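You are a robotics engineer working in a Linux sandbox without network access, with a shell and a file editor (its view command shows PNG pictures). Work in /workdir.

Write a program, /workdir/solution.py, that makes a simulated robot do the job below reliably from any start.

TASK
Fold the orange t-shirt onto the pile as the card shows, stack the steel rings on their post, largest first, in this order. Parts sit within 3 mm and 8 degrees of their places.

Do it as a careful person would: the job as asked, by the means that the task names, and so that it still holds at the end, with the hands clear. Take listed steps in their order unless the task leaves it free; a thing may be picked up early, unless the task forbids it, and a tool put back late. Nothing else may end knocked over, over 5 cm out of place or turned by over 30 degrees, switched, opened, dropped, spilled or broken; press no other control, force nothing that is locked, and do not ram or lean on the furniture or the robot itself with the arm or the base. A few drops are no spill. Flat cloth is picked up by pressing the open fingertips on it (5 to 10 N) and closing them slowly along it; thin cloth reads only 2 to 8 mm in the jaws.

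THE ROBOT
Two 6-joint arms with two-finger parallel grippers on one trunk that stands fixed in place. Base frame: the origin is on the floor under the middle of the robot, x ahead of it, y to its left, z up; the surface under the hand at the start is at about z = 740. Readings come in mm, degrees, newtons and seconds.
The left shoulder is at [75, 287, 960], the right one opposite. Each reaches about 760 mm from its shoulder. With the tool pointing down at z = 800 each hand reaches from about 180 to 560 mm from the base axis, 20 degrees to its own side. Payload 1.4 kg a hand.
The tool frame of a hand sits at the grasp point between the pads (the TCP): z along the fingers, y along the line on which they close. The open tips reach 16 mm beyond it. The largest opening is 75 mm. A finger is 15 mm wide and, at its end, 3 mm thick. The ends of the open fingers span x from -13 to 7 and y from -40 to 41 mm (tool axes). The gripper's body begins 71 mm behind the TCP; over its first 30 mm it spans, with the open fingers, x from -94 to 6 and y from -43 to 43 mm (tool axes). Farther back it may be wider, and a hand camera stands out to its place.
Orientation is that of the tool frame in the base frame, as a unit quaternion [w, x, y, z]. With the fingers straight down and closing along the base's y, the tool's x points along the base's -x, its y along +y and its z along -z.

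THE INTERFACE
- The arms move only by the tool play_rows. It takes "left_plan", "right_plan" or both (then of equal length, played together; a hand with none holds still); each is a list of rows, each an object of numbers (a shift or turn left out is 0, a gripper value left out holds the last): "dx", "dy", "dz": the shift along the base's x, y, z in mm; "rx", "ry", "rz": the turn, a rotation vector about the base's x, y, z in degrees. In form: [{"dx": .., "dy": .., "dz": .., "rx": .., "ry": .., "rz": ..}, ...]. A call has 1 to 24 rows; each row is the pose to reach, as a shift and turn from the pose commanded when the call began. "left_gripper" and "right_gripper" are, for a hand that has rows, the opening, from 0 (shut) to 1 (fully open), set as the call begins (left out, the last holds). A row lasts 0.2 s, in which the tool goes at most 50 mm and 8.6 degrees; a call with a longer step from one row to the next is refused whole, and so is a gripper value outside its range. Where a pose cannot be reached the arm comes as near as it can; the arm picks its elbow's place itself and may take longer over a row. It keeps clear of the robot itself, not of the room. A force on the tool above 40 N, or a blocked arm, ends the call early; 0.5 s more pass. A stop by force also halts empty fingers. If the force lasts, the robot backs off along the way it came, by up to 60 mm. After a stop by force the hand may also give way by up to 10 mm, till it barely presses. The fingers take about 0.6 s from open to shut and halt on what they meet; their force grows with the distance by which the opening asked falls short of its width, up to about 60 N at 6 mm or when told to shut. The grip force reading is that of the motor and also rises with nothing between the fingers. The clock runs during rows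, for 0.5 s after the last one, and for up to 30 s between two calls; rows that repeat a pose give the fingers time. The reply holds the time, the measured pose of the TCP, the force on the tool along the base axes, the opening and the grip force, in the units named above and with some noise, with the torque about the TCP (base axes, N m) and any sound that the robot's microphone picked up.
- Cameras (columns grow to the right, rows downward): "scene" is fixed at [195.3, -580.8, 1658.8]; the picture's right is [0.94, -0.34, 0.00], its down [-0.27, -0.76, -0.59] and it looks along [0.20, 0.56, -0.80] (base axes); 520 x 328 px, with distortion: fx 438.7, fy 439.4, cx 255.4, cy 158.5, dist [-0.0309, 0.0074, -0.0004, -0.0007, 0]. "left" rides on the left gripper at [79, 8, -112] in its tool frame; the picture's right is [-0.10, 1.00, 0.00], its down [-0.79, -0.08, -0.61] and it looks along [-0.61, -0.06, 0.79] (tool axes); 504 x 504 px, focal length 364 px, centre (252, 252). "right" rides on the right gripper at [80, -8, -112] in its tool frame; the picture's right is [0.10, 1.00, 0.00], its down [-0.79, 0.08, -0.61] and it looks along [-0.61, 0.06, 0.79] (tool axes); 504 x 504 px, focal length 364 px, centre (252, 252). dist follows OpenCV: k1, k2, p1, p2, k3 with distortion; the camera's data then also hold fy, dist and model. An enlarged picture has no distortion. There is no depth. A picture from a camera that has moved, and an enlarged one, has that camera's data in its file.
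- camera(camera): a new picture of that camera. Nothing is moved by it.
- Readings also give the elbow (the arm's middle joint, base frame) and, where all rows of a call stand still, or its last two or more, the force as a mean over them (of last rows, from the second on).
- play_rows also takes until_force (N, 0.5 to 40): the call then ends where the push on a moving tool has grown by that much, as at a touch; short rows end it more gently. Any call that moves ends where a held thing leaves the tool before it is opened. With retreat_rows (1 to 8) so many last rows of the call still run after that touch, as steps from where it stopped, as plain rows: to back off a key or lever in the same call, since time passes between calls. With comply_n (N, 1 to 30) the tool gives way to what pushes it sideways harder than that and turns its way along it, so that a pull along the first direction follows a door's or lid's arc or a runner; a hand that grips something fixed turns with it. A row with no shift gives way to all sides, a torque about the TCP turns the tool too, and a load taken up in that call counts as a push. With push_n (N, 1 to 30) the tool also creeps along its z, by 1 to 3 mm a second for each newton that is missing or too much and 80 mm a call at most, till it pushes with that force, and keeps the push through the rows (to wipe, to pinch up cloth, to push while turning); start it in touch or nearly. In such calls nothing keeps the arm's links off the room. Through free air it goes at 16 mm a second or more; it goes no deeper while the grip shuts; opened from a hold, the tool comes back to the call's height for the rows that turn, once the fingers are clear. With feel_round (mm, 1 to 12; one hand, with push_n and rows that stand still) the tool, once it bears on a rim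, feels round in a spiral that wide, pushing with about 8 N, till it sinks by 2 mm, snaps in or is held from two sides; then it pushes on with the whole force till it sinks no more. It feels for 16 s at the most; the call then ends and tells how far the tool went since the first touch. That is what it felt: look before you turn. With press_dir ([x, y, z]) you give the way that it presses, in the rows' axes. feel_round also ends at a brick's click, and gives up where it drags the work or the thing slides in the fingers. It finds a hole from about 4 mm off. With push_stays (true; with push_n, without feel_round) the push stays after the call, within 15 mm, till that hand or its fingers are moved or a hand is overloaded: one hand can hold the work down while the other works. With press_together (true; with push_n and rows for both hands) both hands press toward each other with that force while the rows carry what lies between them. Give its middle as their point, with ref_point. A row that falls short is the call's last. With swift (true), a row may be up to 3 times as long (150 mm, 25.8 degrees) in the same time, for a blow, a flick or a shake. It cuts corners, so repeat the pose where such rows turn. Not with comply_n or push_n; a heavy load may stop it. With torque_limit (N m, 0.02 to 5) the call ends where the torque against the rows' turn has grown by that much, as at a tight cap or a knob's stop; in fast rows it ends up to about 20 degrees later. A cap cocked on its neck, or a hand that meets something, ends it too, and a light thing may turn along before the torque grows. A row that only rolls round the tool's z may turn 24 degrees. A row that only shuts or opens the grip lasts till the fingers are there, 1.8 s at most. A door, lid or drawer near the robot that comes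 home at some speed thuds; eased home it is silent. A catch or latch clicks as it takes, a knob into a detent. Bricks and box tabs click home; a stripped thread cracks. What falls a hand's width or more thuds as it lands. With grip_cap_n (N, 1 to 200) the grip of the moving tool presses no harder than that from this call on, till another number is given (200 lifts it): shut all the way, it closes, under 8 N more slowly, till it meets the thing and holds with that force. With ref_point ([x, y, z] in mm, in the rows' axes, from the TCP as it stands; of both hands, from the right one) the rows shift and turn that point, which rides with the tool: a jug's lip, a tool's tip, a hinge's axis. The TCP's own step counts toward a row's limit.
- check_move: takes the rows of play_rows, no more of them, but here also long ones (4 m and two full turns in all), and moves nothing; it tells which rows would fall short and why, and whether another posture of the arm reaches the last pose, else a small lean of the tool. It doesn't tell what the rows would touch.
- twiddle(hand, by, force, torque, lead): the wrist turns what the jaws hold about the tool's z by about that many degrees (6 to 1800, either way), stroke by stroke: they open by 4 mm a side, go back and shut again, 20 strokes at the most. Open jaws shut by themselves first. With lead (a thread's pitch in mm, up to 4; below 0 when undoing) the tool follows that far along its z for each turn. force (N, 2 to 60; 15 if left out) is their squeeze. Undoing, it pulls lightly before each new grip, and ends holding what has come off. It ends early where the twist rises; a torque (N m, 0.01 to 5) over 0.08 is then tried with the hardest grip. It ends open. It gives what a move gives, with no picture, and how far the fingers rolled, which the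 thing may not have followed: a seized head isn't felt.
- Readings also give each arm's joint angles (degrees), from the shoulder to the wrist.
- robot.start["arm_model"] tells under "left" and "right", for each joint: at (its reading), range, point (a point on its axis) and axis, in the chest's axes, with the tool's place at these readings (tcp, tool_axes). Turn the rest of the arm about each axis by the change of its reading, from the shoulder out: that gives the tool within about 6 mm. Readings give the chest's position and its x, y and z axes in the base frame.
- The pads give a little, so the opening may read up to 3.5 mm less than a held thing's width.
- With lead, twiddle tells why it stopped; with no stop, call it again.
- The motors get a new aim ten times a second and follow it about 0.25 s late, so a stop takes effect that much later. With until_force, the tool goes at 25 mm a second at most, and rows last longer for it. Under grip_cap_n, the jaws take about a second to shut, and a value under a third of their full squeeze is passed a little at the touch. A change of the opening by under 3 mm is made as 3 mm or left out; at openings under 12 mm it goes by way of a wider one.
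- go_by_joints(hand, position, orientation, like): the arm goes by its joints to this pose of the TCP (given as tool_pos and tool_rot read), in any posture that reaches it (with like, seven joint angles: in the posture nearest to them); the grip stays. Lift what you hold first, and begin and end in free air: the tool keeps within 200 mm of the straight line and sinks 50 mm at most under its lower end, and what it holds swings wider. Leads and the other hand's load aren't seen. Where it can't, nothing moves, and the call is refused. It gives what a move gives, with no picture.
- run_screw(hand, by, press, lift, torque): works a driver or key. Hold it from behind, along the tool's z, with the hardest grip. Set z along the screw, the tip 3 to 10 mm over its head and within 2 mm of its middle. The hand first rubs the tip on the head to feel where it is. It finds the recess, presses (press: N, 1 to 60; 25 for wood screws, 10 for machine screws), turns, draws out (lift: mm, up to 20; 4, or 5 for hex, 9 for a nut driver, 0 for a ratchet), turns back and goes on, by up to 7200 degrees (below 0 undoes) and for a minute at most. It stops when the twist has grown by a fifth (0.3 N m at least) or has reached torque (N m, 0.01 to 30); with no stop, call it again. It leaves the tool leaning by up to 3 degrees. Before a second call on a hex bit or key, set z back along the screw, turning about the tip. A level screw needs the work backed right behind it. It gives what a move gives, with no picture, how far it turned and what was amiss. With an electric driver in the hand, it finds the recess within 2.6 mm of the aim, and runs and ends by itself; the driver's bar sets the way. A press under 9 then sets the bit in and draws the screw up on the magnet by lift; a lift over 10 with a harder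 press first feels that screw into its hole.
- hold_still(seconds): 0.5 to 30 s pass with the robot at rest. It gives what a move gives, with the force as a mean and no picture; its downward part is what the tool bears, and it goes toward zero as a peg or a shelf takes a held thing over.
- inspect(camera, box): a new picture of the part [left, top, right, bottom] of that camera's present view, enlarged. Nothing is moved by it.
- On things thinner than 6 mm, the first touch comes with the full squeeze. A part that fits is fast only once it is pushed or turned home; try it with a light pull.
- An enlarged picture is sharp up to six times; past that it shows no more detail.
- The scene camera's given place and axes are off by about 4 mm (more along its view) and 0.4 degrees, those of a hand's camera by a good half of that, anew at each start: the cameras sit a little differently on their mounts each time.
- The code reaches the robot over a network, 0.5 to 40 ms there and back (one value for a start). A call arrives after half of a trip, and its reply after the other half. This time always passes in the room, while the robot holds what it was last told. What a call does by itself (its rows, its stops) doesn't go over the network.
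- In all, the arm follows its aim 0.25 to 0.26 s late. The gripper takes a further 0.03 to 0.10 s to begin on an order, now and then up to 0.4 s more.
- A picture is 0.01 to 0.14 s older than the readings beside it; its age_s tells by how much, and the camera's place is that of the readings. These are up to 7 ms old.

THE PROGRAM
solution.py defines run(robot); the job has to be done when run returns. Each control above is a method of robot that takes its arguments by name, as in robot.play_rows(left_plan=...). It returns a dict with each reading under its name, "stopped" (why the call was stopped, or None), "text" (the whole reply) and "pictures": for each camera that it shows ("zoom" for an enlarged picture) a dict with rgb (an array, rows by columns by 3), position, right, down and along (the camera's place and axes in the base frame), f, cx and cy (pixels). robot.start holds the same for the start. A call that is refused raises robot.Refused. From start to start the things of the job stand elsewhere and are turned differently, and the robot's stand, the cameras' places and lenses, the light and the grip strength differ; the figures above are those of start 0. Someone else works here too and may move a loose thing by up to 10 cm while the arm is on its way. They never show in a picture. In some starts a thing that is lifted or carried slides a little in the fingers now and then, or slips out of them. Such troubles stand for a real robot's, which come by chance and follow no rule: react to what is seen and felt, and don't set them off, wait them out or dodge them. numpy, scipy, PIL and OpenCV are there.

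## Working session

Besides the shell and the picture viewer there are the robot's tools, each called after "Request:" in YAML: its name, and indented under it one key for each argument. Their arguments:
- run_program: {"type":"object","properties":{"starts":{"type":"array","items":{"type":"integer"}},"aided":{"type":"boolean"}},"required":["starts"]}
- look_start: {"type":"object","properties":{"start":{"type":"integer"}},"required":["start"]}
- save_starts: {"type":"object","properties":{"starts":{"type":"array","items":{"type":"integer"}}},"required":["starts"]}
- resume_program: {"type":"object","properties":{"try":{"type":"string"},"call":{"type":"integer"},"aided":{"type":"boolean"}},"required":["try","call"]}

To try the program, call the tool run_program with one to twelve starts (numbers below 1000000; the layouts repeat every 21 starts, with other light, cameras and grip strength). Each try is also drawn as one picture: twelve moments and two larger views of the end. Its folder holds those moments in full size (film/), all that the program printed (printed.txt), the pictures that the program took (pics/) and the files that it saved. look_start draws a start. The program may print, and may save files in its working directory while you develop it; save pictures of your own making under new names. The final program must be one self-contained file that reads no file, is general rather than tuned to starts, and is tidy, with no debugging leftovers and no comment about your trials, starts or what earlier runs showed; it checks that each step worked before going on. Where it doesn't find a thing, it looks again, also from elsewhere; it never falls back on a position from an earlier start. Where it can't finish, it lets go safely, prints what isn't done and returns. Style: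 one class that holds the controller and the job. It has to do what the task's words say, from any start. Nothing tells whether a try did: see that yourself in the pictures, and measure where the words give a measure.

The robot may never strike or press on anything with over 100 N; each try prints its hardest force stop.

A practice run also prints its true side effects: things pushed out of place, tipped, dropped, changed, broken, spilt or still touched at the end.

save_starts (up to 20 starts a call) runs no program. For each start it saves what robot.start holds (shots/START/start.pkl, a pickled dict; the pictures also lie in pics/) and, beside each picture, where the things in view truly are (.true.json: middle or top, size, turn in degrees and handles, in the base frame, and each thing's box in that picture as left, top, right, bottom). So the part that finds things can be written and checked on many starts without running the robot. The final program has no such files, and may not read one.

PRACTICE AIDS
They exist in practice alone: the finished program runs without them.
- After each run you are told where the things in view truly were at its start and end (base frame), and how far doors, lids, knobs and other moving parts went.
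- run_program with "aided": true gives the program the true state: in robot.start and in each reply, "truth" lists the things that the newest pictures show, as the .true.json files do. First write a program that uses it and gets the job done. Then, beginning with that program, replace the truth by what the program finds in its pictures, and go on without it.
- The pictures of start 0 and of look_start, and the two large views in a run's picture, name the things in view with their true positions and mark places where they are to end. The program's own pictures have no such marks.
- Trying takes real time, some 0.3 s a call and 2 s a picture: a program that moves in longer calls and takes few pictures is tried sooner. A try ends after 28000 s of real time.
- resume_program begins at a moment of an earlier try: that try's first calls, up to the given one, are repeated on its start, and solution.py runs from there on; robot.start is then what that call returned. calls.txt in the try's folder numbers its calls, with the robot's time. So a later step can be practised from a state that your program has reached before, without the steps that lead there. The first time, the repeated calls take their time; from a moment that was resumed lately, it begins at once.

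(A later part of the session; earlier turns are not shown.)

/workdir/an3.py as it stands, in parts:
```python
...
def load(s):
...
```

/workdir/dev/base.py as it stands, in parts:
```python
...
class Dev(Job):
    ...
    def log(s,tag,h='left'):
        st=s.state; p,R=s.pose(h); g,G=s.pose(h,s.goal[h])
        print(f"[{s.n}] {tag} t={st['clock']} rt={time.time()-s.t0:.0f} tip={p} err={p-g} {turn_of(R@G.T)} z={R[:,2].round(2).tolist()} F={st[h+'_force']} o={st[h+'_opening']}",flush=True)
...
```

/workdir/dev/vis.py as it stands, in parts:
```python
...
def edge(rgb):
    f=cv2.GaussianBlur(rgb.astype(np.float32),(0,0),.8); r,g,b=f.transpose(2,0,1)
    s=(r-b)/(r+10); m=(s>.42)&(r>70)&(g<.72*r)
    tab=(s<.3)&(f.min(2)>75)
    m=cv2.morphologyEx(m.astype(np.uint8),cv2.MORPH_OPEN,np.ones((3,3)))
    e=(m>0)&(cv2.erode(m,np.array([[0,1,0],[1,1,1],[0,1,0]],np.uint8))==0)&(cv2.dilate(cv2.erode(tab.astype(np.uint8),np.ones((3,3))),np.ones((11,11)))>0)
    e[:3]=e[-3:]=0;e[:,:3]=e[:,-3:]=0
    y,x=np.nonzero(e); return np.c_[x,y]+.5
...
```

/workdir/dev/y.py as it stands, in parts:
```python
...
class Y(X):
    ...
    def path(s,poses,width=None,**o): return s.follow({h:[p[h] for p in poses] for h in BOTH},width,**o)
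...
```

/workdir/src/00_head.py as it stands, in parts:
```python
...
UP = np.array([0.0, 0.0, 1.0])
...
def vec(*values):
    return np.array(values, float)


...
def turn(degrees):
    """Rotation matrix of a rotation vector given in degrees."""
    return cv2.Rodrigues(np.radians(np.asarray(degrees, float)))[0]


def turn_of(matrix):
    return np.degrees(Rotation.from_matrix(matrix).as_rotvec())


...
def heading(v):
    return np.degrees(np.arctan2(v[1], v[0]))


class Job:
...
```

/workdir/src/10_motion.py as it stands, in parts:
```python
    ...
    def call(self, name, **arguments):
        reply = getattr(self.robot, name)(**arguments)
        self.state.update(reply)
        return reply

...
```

View /workdir/pics/m.png

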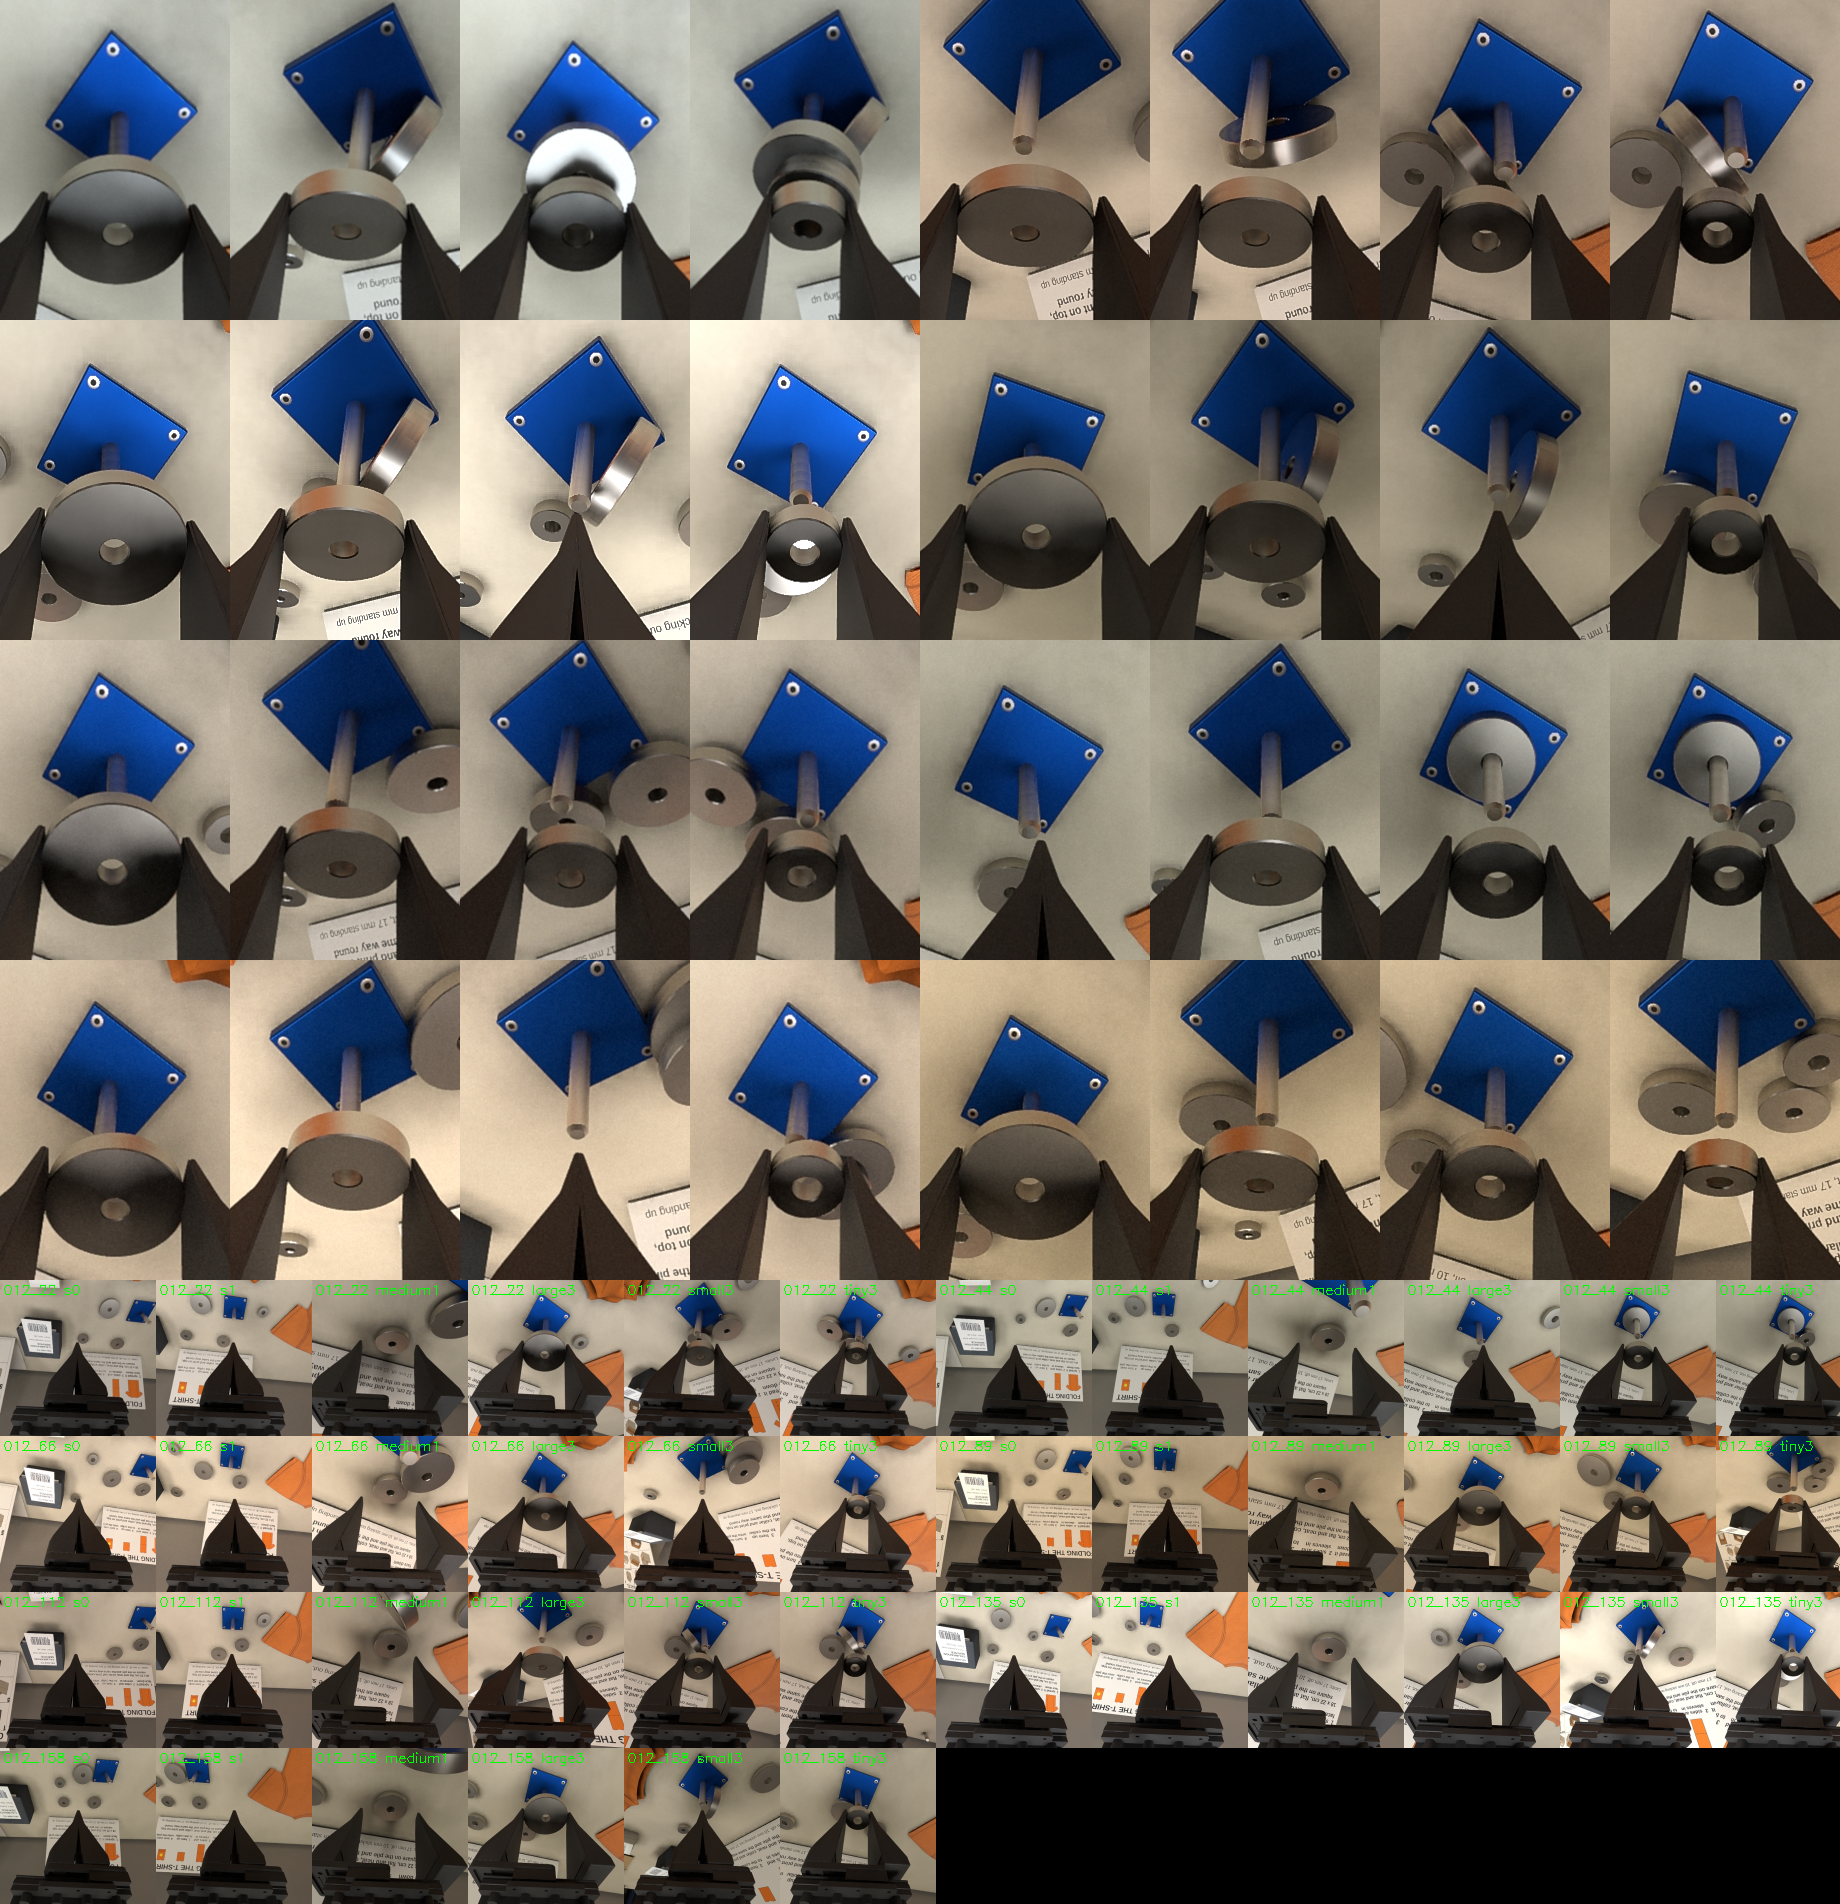

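```bash
cd /workdir; cat > src/20_sight.py <<'E'

    # --------------------------------------------------------------- pictures

    def look(self, camera, box=None):
        """A picture with its camera's place; the box, if given, is enlarged."""
        if box is None:
            picture = self.call('camera', camera=camera)['pictures'][camera]
        else:
            box = [int(side) for side in box]
            picture = self.call('inspect', camera=camera, box=box)['pictures']['zoom']
        pivot = self.state.get(camera + '_tool_pos', picture['position'])
        return self.view(picture, pivot)

    @staticmethod
    def view(picture, pivot):
        return dict(rgb=np.asarray(picture['rgb'], np.float32), eye=vec(*picture['position']),
                    axes=np.column_stack([picture[k] for k in ('right', 'down', 'along')]),
                    f=picture['f'], centre=vec(picture['cx'], picture['cy']) - 0.5, pivot=vec(*pivot))

    @staticmethod
    def corrected(view, swing, shift=0):
        """The view of a camera that is truly turned about its pivot, and shifted, by this much."""
        rot = turn(swing)
        return dict(view, axes=rot @ view['axes'],
                    eye=view['pivot'] + shift + rot @ (view['eye'] - view['pivot']))

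    @staticmethod
    def project(view, points):
        d = (points - view['eye']) @ view['axes']
        return view['f'] * d[..., :2] / np.maximum(d[..., 2:], 1) + view['centre']

    @staticmethod
    def ground(view, pixels, height):
        """Where the rays through pixels meet a level."""
        flat = (pixels - view['centre']) / view['f']
        rays = np.concatenate([flat, np.ones_like(flat[..., :1])], -1) @ view['axes'].T
        return view['eye'] + rays * (height - view['eye'][2]) / np.minimum(rays[..., 2:], -1e-3)

    @staticmethod
    def sample(image, pixels):
        grid = pixels.astype(np.float32)
        return cv2.remap(image, grid[..., 0], grid[..., 1], cv2.INTER_LINEAR,
                         borderMode=cv2.BORDER_REPLICATE)

    def traced(self, view, points, tangents):
        """Pixels of an outline, and its normals there."""
        pixels = self.project(view, points)
        along = self.project(view, points + 0.01 * tangents) - pixels
        along /= np.linalg.norm(along, axis=-1, keepdims=True) + 1e-12
        return pixels, along[..., ::-1] * [-1, 1]

    @staticmethod
    def tones(view):
        return np.log(cv2.GaussianBlur(view['rgb'], (0, 0), 0.8) + 25)

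    def grain(self, view):
        """The direction of the edge at each pixel, as a doubled angle that fades where there is none."""
        gy, gx = np.gradient(self.tones(view), axis=(0, 1))
        xx, xy, yy = (cv2.GaussianBlur((a * b).sum(2), (0, 0), 0.9)
                      for a, b in ((gx, gx), (gx, gy), (gy, gy)))
        return np.dstack([xx - yy, 2 * xy]) / (xx + yy + 6e-4)[..., None]

    def evidence(self, view, grain, points, tangents):
        """For each of many outlines, how well it lies on edges: from 0 to 1."""
        pixels, normal = self.traced(view, points, tangents)
        seen = self.sample(grain, pixels)
        fit = seen[..., 0] * (normal[..., 0] ** 2 - normal[..., 1] ** 2)
        fit += seen[..., 1] * 2 * normal[..., 0] * normal[..., 1]
        return (fit * ((pixels >= 0) & (pixels < grain.shape[1::-1])).all(-1)).mean(-1)

    def snap(self, image, outline, start, spread, reaches, least, falling=False):
        """Fits the parameters of an outline to the nearest edges across it.

        Gives them with the share of the outline that ends up on an edge."""
        x = start
        for reach in reaches:
            pixels, normal = outline(x)
            steps = np.arange(-reach - 0.75, reach + 0.8, 0.5)
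            cuts = self.sample(image, pixels[:, None] + normal[:, None] * steps[:, None])
            rise = cuts[:, 2:] - cuts[:, :-2]
            power = -rise if falling else np.linalg.norm(rise, axis=-1)
            steps, index = steps[1:-1], np.arange(len(pixels))
            best = np.clip((power / (1 + (steps / reach) ** 2)).argmax(1), 1, len(steps) - 2)
            a, b, c = (power[index, best + k] for k in (-1, 0, 1))
            across = steps[best] + np.clip(0.25 * (a - c) / np.minimum(a - 2 * b + c, -1e-9), -1, 1)
            found = pixels + normal * across[:, None]
            good = (b > least) & ((found > 2) & (found < vec(*image.shape[1::-1]) - 3)).all(1)

            def misses(x):
                off = ((outline(x)[0] - found) * normal).sum(1)[good] / (0.3 + 0.1 * reach)
                return np.r_[np.sign(off) * np.sqrt(np.log1p(off ** 2)), (x - start) / spread]

            x = least_squares(misses, x, x_scale=spread, max_nfev=15).x
        return x, (np.abs(misses(x)[:-len(x)]) < 1.3).sum() / len(pixels)
E
cat > src/40_rings.py <<'E'

    # ---------------------------------------------------------- seeing rings

    @staticmethod
    def ring_edges(centre, size, eye, rot=np.eye(3), count=48):
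        """The rim and the hole on a ring's top face, and its lower rim where it faces the eye."""
        toward = (eye - centre) @ rot
        bearing = np.arctan2(toward[..., 1:2], toward[..., :1])
        whole = np.linspace(0, 2 * np.pi, count, endpoint=False)
        angle = bearing + np.r_[whole, whole[::2], np.linspace(-1, 1, count // 4)]
        radius = np.repeat([size / 2, HOLE / 2, size / 2], [count, count // 2, count // 4])
        level = np.repeat([THICK / 2, -THICK / 2], [count + count // 2, count // 4]) + 0 * angle
        points = np.stack([radius * np.cos(angle), radius * np.sin(angle), level], -1)
        tangents = np.stack([-np.sin(angle), np.cos(angle), 0 * angle], -1)
        return centre[..., None, :] + points @ rot.T, tangents @ rot.T

    def fit_ring(self, view, size, guesses, spread):
        """The best of the guessed centres, refined: centre, tilt, and how well it fits."""
        scores = self.evidence(view, self.grain(view), *self.ring_edges(guesses, size, view['eye']))

        def outline(x):
            return self.traced(view, *self.ring_edges(x[:3], size, view['eye'], turn([*x[3:], 0]), 96))

        x, share = self.snap(self.tones(view), outline, np.r_[guesses[scores.argmax()], 0, 0],
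                             spread, (5, 3, 2, 1.5), 0.03)
        return x[:3], x[3:], share

    @staticmethod
    def blueness(view):
        rgb = cv2.GaussianBlur(view['rgb'], (0, 0), 0.7)
        return (rgb[..., 2] - rgb[..., 0]) / (rgb[..., 2] + rgb[..., 0] + 30)

    def rough_plate(self, view):
        """Centre and turn of the largest blue patch on the table that is about the plate's size."""
        count, labels, stats, _ = cv2.connectedComponentsWithStats(
            cv2.morphologyEx((self.blueness(view) > 0.25).astype(np.uint8), cv2.MORPH_CLOSE, np.ones((5, 5))))
        for i in 1 + np.argsort(-stats[1:, 4]):
            points = self.ground(view, np.argwhere(labels == i)[:, ::-1], PLATE_TOP)[:, :2]
            centre, sides, angle = cv2.minAreaRect(points.astype(np.float32))
            if np.abs(vec(*sides) - PLATE).max() < 12:
                return vec(*centre, PLATE_TOP), angle
        return None

    def fit_plate(self, view, centre, angle):
        """The post's foot, the plate's axes and how well they fit, all as this camera reads them."""
        run = np.linspace(-0.47, 0.47, 30)[:, None]
        ways = [turn([0, 0, 90 * k])[:, 0] for k in range(4)]
        points = PLATE * np.vstack([run * way + np.cross(way, UP) / 2 for way in ways])
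        tangents = np.repeat(ways, len(run), 0)

        def outline(x):
            rot = turn([x[3], x[4], 0]) @ turn([0, 0, x[5]])
            return self.traced(view, x[:3] + points @ rot.T, tangents @ rot.T)

        x, share = self.snap(self.blueness(view), outline, np.r_[centre, 0, 0, angle],
                             vec(15, 15, 10, 4, 4, 8), (24, 12, 5, 2, 1.5), 0.06, falling=True)
        return x[:3], turn([x[3], x[4], 0]) @ turn([0, 0, x[5]]), share
E
cat > t1.py <<'E'
import pickle,glob,sys
exec(open('src/00_head.py').read()+open('src/10_motion.py').read()+open('src/20_sight.py').read()+open('src/40_rings.py').read())
HOLE,THICK,PLATE,PLATE_TOP=12.,12.,65.,748.
np.set_printoptions(precision=1,suppress=True,linewidth=190)
j=Job.__new__(Job); ims=[]
def draw(v,im,P,col):
    for p in j.project(v,P): cv2.circle(im,tuple(np.round((p+.5)*2-.5).astype(int)),1,col,-1)
for d in sorted(glob.glob('runs/012*')):
    pk=pickle.load(open(d+'/p2.pkl','rb')); v=j.view(pk,pk['tcp']); c0,a0=j.rough_plate(v); c,Rp,sh=j.fit_plate(v,c0,a0); print(d,c,turn_of(Rp),round(sh,2)); c0=c; a0=heading(Rp[:,0])
    for n,D in (('large',58),('medium',49),('small',40),('tiny',31)):
      for k in '23':
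        try: pk=pickle.load(open(f'{d}/{n}{k}.pkl','rb'))
        except: continue
        if pk['opening']<10: continue
        v=j.view(pk,pk['tcp']); c,Rp,sh=j.fit_plate(v,c0,a0)
        g=np.array([(x,0,z) for x in np.arange(-12,12.1,1) for z in np.arange(-2,18,1.)])@pk['rot'].T+pk['tcp']
        rc,tl,s2=j.fit_ring(v,D,g,vec(4,4,4,5,5))
        t=[t for t in pk['truth'] if t['name'].startswith(n)][0]
        loc=(rc-c)@Rp@turn([0,0,a0]).T
        print('  ',n[:2]+k,'plate',turn_of(Rp@turn([0,0,-a0])),round(sh,2),'ring',(rc-pk['tcp'])@pk['rot'],tl,round(s2,2),'post=',t['centre']-loc)
        if k=='3':
            im=cv2.resize(pk['rgb'][...,::-1],None,fx=2,fy=2); draw(v,im,j.ring_edges(rc,D,v['eye'],turn([*tl,0]))[0],(0,255,0))
            draw(v,im,c+np.array([(x,y,0) for x in (-32.5,0,32.5) for y in (-32.5,0,32.5)]+[(0,0,z) for z in (14,28,42,56)])@Rp.T,(0,0,255)); ims.append(im[20:660,300:700])
ims+= [ims[0]*0]*(-len(ims)%7)
cv2.imwrite('pics/m.png',cv2.resize(np.vstack([np.hstack(ims[i:i+7]) for i in range(0,len(ims),7)]),None,fx=.66,fy=.66,interpolation=cv2.INTER_AREA))
E
time python3 t1.py
```

```text
runs/012_start0 [481.  -78.5 743.5] [ 0.9  0.3 84.4] 0.92
   la2 plate [0.7 1.  0. ] 0.78 ring [-7.2  1.2 12.1] [-0.7  0.6] 0.8 post= [480.1 -81.1 741.7]
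   la3 plate [0.8 1.  0.4] 0.8 ring [-7.7  1.4 11.8] [ 0.6 -1.7] 0.83 post= [481.4 -80.8 742.9]
   me2 plate [ 2.1 -0.9  0.5] 0.75 ring [-7.1  1.7 16.4] [0.  0.7] 0.65 post= [481.  -83.6 742. ]
   me3 plate [ 1.9 -0.6  0.5] 0.78 ring [-7.3  1.8 16.7] [-0.5 -0.2] 0.77 post= [481.1 -83.  742.8]
   sm2 plate [1.1 0.5 0.2] 0.66 ring [-8.4  1.5 12.6] [ 1.9 -2.3] 0.88 post= [477.8 -81.9 742.9]
   sm3 plate [1.1 0.5 0.6] 0.67 ring [-7.2  1.2 11.1] [-1.7  0.7] 0.72 post= [480.7 -81.4 742.2]
   ti2 plate [-1.6 11.4 -1.4] 0.57 ring [-5.3  1.7 15.5] [-0.4  0.4] 0.82 post= [503.5 -76.9 737.8]
   ti3 plate [-1.1  7.  -0.8] 0.63 ring [-4.2  1.4 14.5] [ 2.1 -0.2] 0.67 post= [493.7 -79.9 737.3]
runs/012_start112 [489.4 -77.7 744.3] [-0.5 -2.9  2.7] 0.95
   la2 plate [ 0.2 -1.6  0.2] 0.75 ring [-11.2  -3.2  19. ] [-3.3  0.4] 0.78 post= [480.  -84.1 743.4]
   la3 plate [-0.  -1.7  0.3] 0.74 ring [-3.1 -1.4  8.2] [-1.7  1.7] 0.45 post= [486.3 -92.7 736.6]
   me2 plate [ 0.3 -1.4  0.1] 0.67 ring [-1.4 -0.7  1.7] [1.8 0.3] 0.39 post= [489.4 -97.4 730.4]
   me3 plate [ 0.2 -1.6  0.3] 0.67 ring [-2.4 -1.4  5.2] [-2.4  1.3] 0.42 post= [489.2 -94.8 735. ]
   sm2 plate [-0.8 -3.   0.1] 0.78 ring [-7.9 -2.4 -4.6] [-4.7 -0.8] 0.32 post= [487.7 -78.1 724.6]
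   sm3 plate [-0.5 -2.7 -0. ] 0.77 ring [-14.   -3.5  15.8] [ 0.9 -3.9] 0.84 post= [479.7 -81.7 744.3]
   ti2 plate [-0.7 -2.8  0.3] 0.79 ring [-4.9 -2.6  6.7] [-10.6   3.4] 0.37 post= [483.9 -79.6 736.9]
   ti3 plate [-0.5 -2.7  0.1] 0.78 ring [-0.6 -2.3  0.9] [-12.1   6.9] 0.39 post= [488.5 -79.1 731.4]
runs/012_start135 [ 481.4 -127.2  745.8] [-1.3 -0.5 85.8] 0.92
   la2 plate [-1.  -0.9 -0.4] 0.76 ring [-5.5 -0.6 10.6] [-1.6 -0.4] 0.82 post= [ 480.8 -130.4  742.5]
   la3 plate [-0.5 -1.3 -0.4] 0.71 ring [-5.  -0.7 10.3] [-2.  -1.4] 0.8 post= [ 481.2 -131.3  742.3]
   me2 plate [ 0.9 -3.1 -0. ] 0.76 ring [-5.5 -0.8 14.2] [-2.6  1.4] 0.82 post= [ 481.7 -133.6  743.7]
   me3 plate [ 1.1 -3.1 -0.1] 0.76 ring [-5.7 -0.7 14.6] [-1.8 -1.7] 0.83 post= [ 480.7 -131.8  745. ]
   ti2 plate [-0.  -2.6 -0.6] 0.99 ring [-7.4 -1.1 12.6] [-0.6 -2. ] 0.84 post= [ 477.9 -133.2  744.5]
   ti3 plate [-0.5 -1.6 -0.3] 0.89 ring [-7.4 -0.9 12.7] [-0.5 -2.3] 0.87 post= [ 479.7 -131.   745.5]
runs/012_start158 [ 481.8 -180.   742.2] [-1.2 -0.3  2.2] 0.94
   la2 plate [-0.6 -0.4 -0.2] 0.68 ring [-2.7 -1.2 18. ] [-2.6  0. ] 0.79 post= [ 481.4 -181.1  741.5]
   la3 plate [-0.6 -0.2 -0.3] 0.65 ring [-2.1 -1.1 16.3] [-2.3  1.7] 0.74 post= [ 482.9 -181.1  740. ]
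   me2 plate [-1.  -0.  -0.3] 0.71 ring [-6.  -0.  15.7] [-2.  -0.6] 0.85 post= [ 479.4 -182.3  743.1]
   me3 plate [-0.7  0.4 -0.1] 0.74 ring [-6.2 -0.1 15.7] [-1.6 -1. ] 0.84 post= [ 479.9 -182.1  744.1]
   ti2 plate [-0.6 -0.9 -0.4] 0.81 ring [-4.3 -0.5 14.7] [-0.4 -1.4] 0.9 post= [ 479.1 -182.5  743.2]
   ti3 plate [1.2 4.  0.4] 0.79 ring [-4.3 -0.5 14.1] [-0.4 -0.7] 0.86 post= [ 486.7 -185.3  742. ]
runs/012_start22 [486.7 -72.3 743.9] [-1.5 -2.4 89.5] 0.92
   la2 plate [ 0.5 -2.2  0.2] 0.78 ring [-8.7 -0.7 15.1] [ 2.6 -5.5] 0.76 post= [480.9 -80.9 743.5]
   la3 plate [ 0.7 -2.2  0.4] 0.76 ring [-8.3 -1.2 14.4] [ 3.  -6.3] 0.71 post= [480.4 -81.2 744.2]
   me2 plate [ 1.6 -2.4  0.1] 0.72 ring [-7.9 -1.3 18.5] [-3.  -0.3] 0.78 post= [480.1 -83.  744. ]
   me3 plate [ 1.4 -2.2  0.2] 0.78 ring [-8.  -1.  19.1] [-3.  -1.5] 0.76 post= [479.9 -82.2 743.7]
   sm2 plate [ 1.6 -2.6  0.2] 0.77 ring [-13.6  -1.2  19. ] [-4.  -1.7] 0.85 post= [478.7 -82.6 744.3]
   sm3 plate [ 1.3 -3.   0.3] 0.8 ring [-13.4  -1.3  18.8] [-3.  -3.3] 0.78 post= [478.4 -82.5 744.8]
   ti2 plate [ 0.  -2.8  0.1] 0.81 ring [-12.4  -0.9  18. ] [ 1.2 -2.9] 0.8 post= [478.9 -79.6 745.1]
   ti3 plate [-0.2 -2.4  0.1] 0.82 ring [-12.1  -1.   18.2] [-0.2 -2. ] 0.82 post= [478.3 -80.7 744.9]
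runs/012_start44 [480.7 -80.4 743. ] [0.4 1.9 1.7] 0.88
   me2 plate [-2.5 -0.1 -1. ] 0.92 ring [-11.    0.8  16.5] [-0.5  3.2] 0.88 post= [480.6 -83.2 742.8]
   me3 plate [-2.6 -0.2 -1. ] 0.92 ring [-10.5   1.   16.3] [-0.1  2.1] 0.85 post= [480.6 -82.2 744.2]
   sm2 plate [-3.2 -0.  -0.8] 0.93 ring [-12.5   1.4  12.8] [-0.4 -2.6] 0.91 post= [479.3 -81.3 743.5]
   sm3 plate [-2.8 -0.2 -1.1] 0.92 ring [-12.2   1.4  13.1] [ 0.5 -3. ] 0.91 post= [480.  -81.4 744. ]
   ti2 plate [-1.8 -1.  -1. ] 0.83 ring [-10.5   1.4  14.3] [ 0.  -4.2] 0.91 post= [477.5 -84.  744.5]
   ti3 plate [-1.8 -0.5 -0.7] 0.81 ring [-9.9  1.7 14.1] [-0.7 -2.5] 0.9 post= [478.1 -83.8 743.3]
runs/012_start66 [476.  -80.6 742.3] [ 2.4  1.3 87.5] 0.93
   la2 plate [ 0.6  1.8 -0.4] 0.67 ring [-14.9   1.1  12. ] [-0.7  2.8] 0.78 post= [479.6 -82.5 742.8]
   la3 plate [ 0.2  2.4 -0.2] 0.86 ring [-14.8   1.3  12. ] [ 1.  -1.5] 0.79 post= [480.7 -80.1 743.2]
   me2 plate [1.3 1.8 0.1] 0.82 ring [ 1.4  0.4 13.9] [2.1 1.8] 0.73 post= [480.8 -84.3 742.8]
   me3 plate [1.5 1.8 0.4] 0.79 ring [ 1.4  0.8 13.8] [3.  0.6] 0.73 post= [481.1 -82.7 743.9]
   ti2 plate [ 2.   1.9 -0.1] 0.83 ring [-4.8  1.  13. ] [0.8 0.1] 0.93 post= [478.3 -85.4 742.6]
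   ti3 plate [1.2 2.  0.2] 0.82 ring [-4.7  0.8 12.5] [-0.2  0.6] 0.88 post= [479.6 -82.7 743.4]
runs/012_start89 [483.6 -84.5 738.6] [-0.9  1.2  1.1] 0.93
   la2 plate [-1.3  1.7  0.1] 0.78 ring [-6.4 -2.4 14.7] [ 0.2 -0.9] 0.79 post= [481.4 -79.8 742.3]
   la3 plate [-0.4  1.3 -0.1] 0.68 ring [-6.5 -2.2 14.7] [-0.7  0.8] 0.71 post= [481.2 -80.9 742.6]
   me2 plate [-1.   1.7 -0.2] 0.76 ring [-5.8 -2.9 18.1] [0.5 3.1] 0.85 post= [480.6 -82.1 742.5]
   me3 plate [-0.8  1.6 -0.2] 0.81 ring [-5.6 -2.9 17.5] [1.1 1.1] 0.79 post= [480.5 -82.6 743.9]
   sm2 plate [-1.1  1.1 -0.2] 0.93 ring [-5.5 -2.5 16.1] [-1.9  1.6] 0.8 post= [480.3 -81.3 742.4]
   sm3 plate [-0.8  1.2 -0.2] 0.92 ring [-5.8 -2.5 16. ] [-1.1 -0.1] 0.88 post= [480.7 -81.7 743. ]
   ti2 plate [-0.3  2.2 -0.6] 0.67 ring [-5.1 -3.2 20.5] [0.6 3. ] 0.79 post= [480.5 -81.6 745.1]
   ti3 plate [-0.6  1.8 -0.1] 0.74 ring [-6.  -2.7 22. ] [-0.3  0.9] 0.85 post= [478.  -80.6 746.3]
real	0m19.674s
user	0m18.434s
sys	0m1.389s
```

```bash
cd /workdir; python3 - <<'E'
import pickle,glob,numpy as np,os
for d,n in (('44','large'),('66','small'),('135','small'),('112','small')):
    print(d,n)
    for f in sorted(glob.glob(f'runs/012_start{d}/*.pkl'),key=os.path.getmtime):
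        pk=pickle.load(open(f,'rb')); t=[t['centre'] for t in pk['truth'] if t['name'].startswith(n)]
        if os.path.basename(f).startswith(('s0','p2',n,'medium4')): print('  ',os.path.basename(f),pk['tcp'],t)
E
grep -h "shut" runs/012*/log.txt | sed 's/.*o=//' | tr '\n' ' '; echo; grep -h "over" runs/012*/log.txt | sed 's/.*o=//' | tr '\n' ' '; echo; grep -h "over" runs/012*/log.txt | sed 's/.*err=//' | cut -c1-18 | tr '\n' ' '
```

```text
44 large
   s0.pkl [ 441.4 -274.7  989.3] [[490.0, -164.0, 746.0]]
   p2.pkl [479.6 -92.  827.6] [[490.0, -164.0, 746.0]]
   large0.pkl [ 487.4 -165.8  868.6] [[490.0, -164.0, 746.0]]
   large1.pkl [ 487.2 -165.   790.1] [[453.0, -232.0, 746.0]]
   large2.pkl [478.9 -78.2 869.5] [[453.0, -232.0, 746.0]]
   large3.pkl [480.2 -81.1 844.8] [[453.0, -232.0, 746.0]]
   large4.pkl [478.7 -83.1 828.3] [[453.0, -232.0, 746.0]]
   medium4.pkl [471.8 -72.6 806.5] [[453.0, -232.0, 746.0]]
66 small
   s0.pkl [ 442.5 -278.6  988.4] [[642.0, -273.0, 746.0]]
   p2.pkl [472.2 -82.1 831.8] [[642.0, -273.0, 746.0]]
   medium4.pkl [484.2 -78.1 829.1] [[642.0, -273.0, 746.0]]
   small0.pkl [ 638.9 -274.8  865.7] [[642.0, -273.0, 746.0]]
   small1.pkl [ 634.  -274.   784.5] [[713.0, -289.0, 746.0]]
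   small2.pkl [469.2 -79.1 868.5] [[713.0, -289.0, 746.0]]
   small3.pkl [473.4 -78.6 844.8] [[713.0, -289.0, 746.0]]
   small4.pkl [485.  -71.9 790. ] [[713.0, -289.0, 746.0]]
135 small
   s0.pkl [ 440.5 -274.8  987.9] [[600.0, -321.0, 746.0]]
   p2.pkl [ 478.9 -130.3  831. ] [[600.0, -321.0, 746.0]]
   medium4.pkl [ 494.4 -121.6  832. ] [[600.0, -321.0, 746.0]]
   small0.pkl [ 591.2 -323.   862.5] [[600.0, -321.0, 746.0]]
   small1.pkl [ 590.  -321.7  785.4] [[537.0, -318.0, 746.0]]
   small2.pkl [ 480.4 -123.7  868.7] [[537.0, -318.0, 746.0]]
   small3.pkl [ 478.5 -124.1  844.6] [[537.0, -318.0, 746.0]]
   small4.pkl [ 492.  -121.7  820.7] [[537.0, -318.0, 746.0]]
112 small
   s0.pkl [ 446.8 -283.4  991.2] [[477.0, 11.0, 746.0]]
   p2.pkl [488.6 -79.9 832.7] [[477.0, 11.0, 746.0]]
   medium4.pkl [491.8 -76.3 825.2] [[477.0, 11.0, 746.0]]
   small0.pkl [471.8   5.9 865.1] [[477.0, 11.0, 746.0]]
   small1.pkl [473.5   8.8 788.6] [[477.0, 11.0, 746.0]]
   small2.pkl [487.7 -84.5 868.3] [[499.0, -86.0, 855.0]]
   small3.pkl [487.7 -80.6 842.6] [[498.0, -81.0, 831.0]]
   small4.pkl [494.2 -76.2 820.7] [[506.0, -78.0, 808.0]]
57.0 47.1 39.1 29.6 56.2 46.8 38.4 29.2 57.0 48.5 0.0 29.2 57.1 48.3 39.3 29.6 55.9 46.7 38.0 29.3 0.0 46.9 39.2 29.3 55.6 47.7 0.0 29.6 55.9 48.3 39.1 29.7 
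57.0 47.1 39.1 29.6 56.2 46.8 38.2 29.2 57.0 48.5 0.0 29.2 57.1 48.3 0.0 29.6 55.9 46.7 38.0 29.3 0.0 46.9 39.2 29.3 55.6 47.7 0.0 29.6 55.9 48.3 39.1 29.7 
[-0.9 -0.1  3.3] [ [-4.1 -3.  -2.8] [ [-2.1 -1.7 -0.7] [ [-1.9  0.2  1.1] [ [-1.3  0.5  2.8] [ [ 0.8 -0.4  0.5] [ [-0.9 -2.6 -2.4] [ [ 7.6  2.6 -5.1] [ [-1.1  0.1 -0.5] [ [1.4 0.5 1.1] [ 0. [-2.2  0.5 -0.1] [ [-0.4  1.  -0.1] [ [-0.2  0.  -1.5] [ [-0.5 -0.7 -0.9] [ [-0.9  0.3 -0. ] [ [0.7 0.3 0.9] [-0. [-0.1  0.1 -0.6] [ [-1.8 -1.  -2.6] [ [0.7 0.7 4.4] [ 0. [-5.3 -0.6 -3.4] [ [0.3 0.2 0.2] [-0. [-1.2  0.9  0.9] [ [4.8 1.1 6. ] [ 0. [1.  1.5 6.4] [ 0. [-4.3 -1.9  1.1] [ [-0.7  1.  -0.8] [ [ 1.1 -1.   0.5] [ [-0.3 -0.5  2.1] [ [-3.3 -0.3 -5.5] [ [-0.3 -0.4  0.1] [ [0.7 0.5 1.6] [ 0. [-1.6  1.1  1.3] [ 
```

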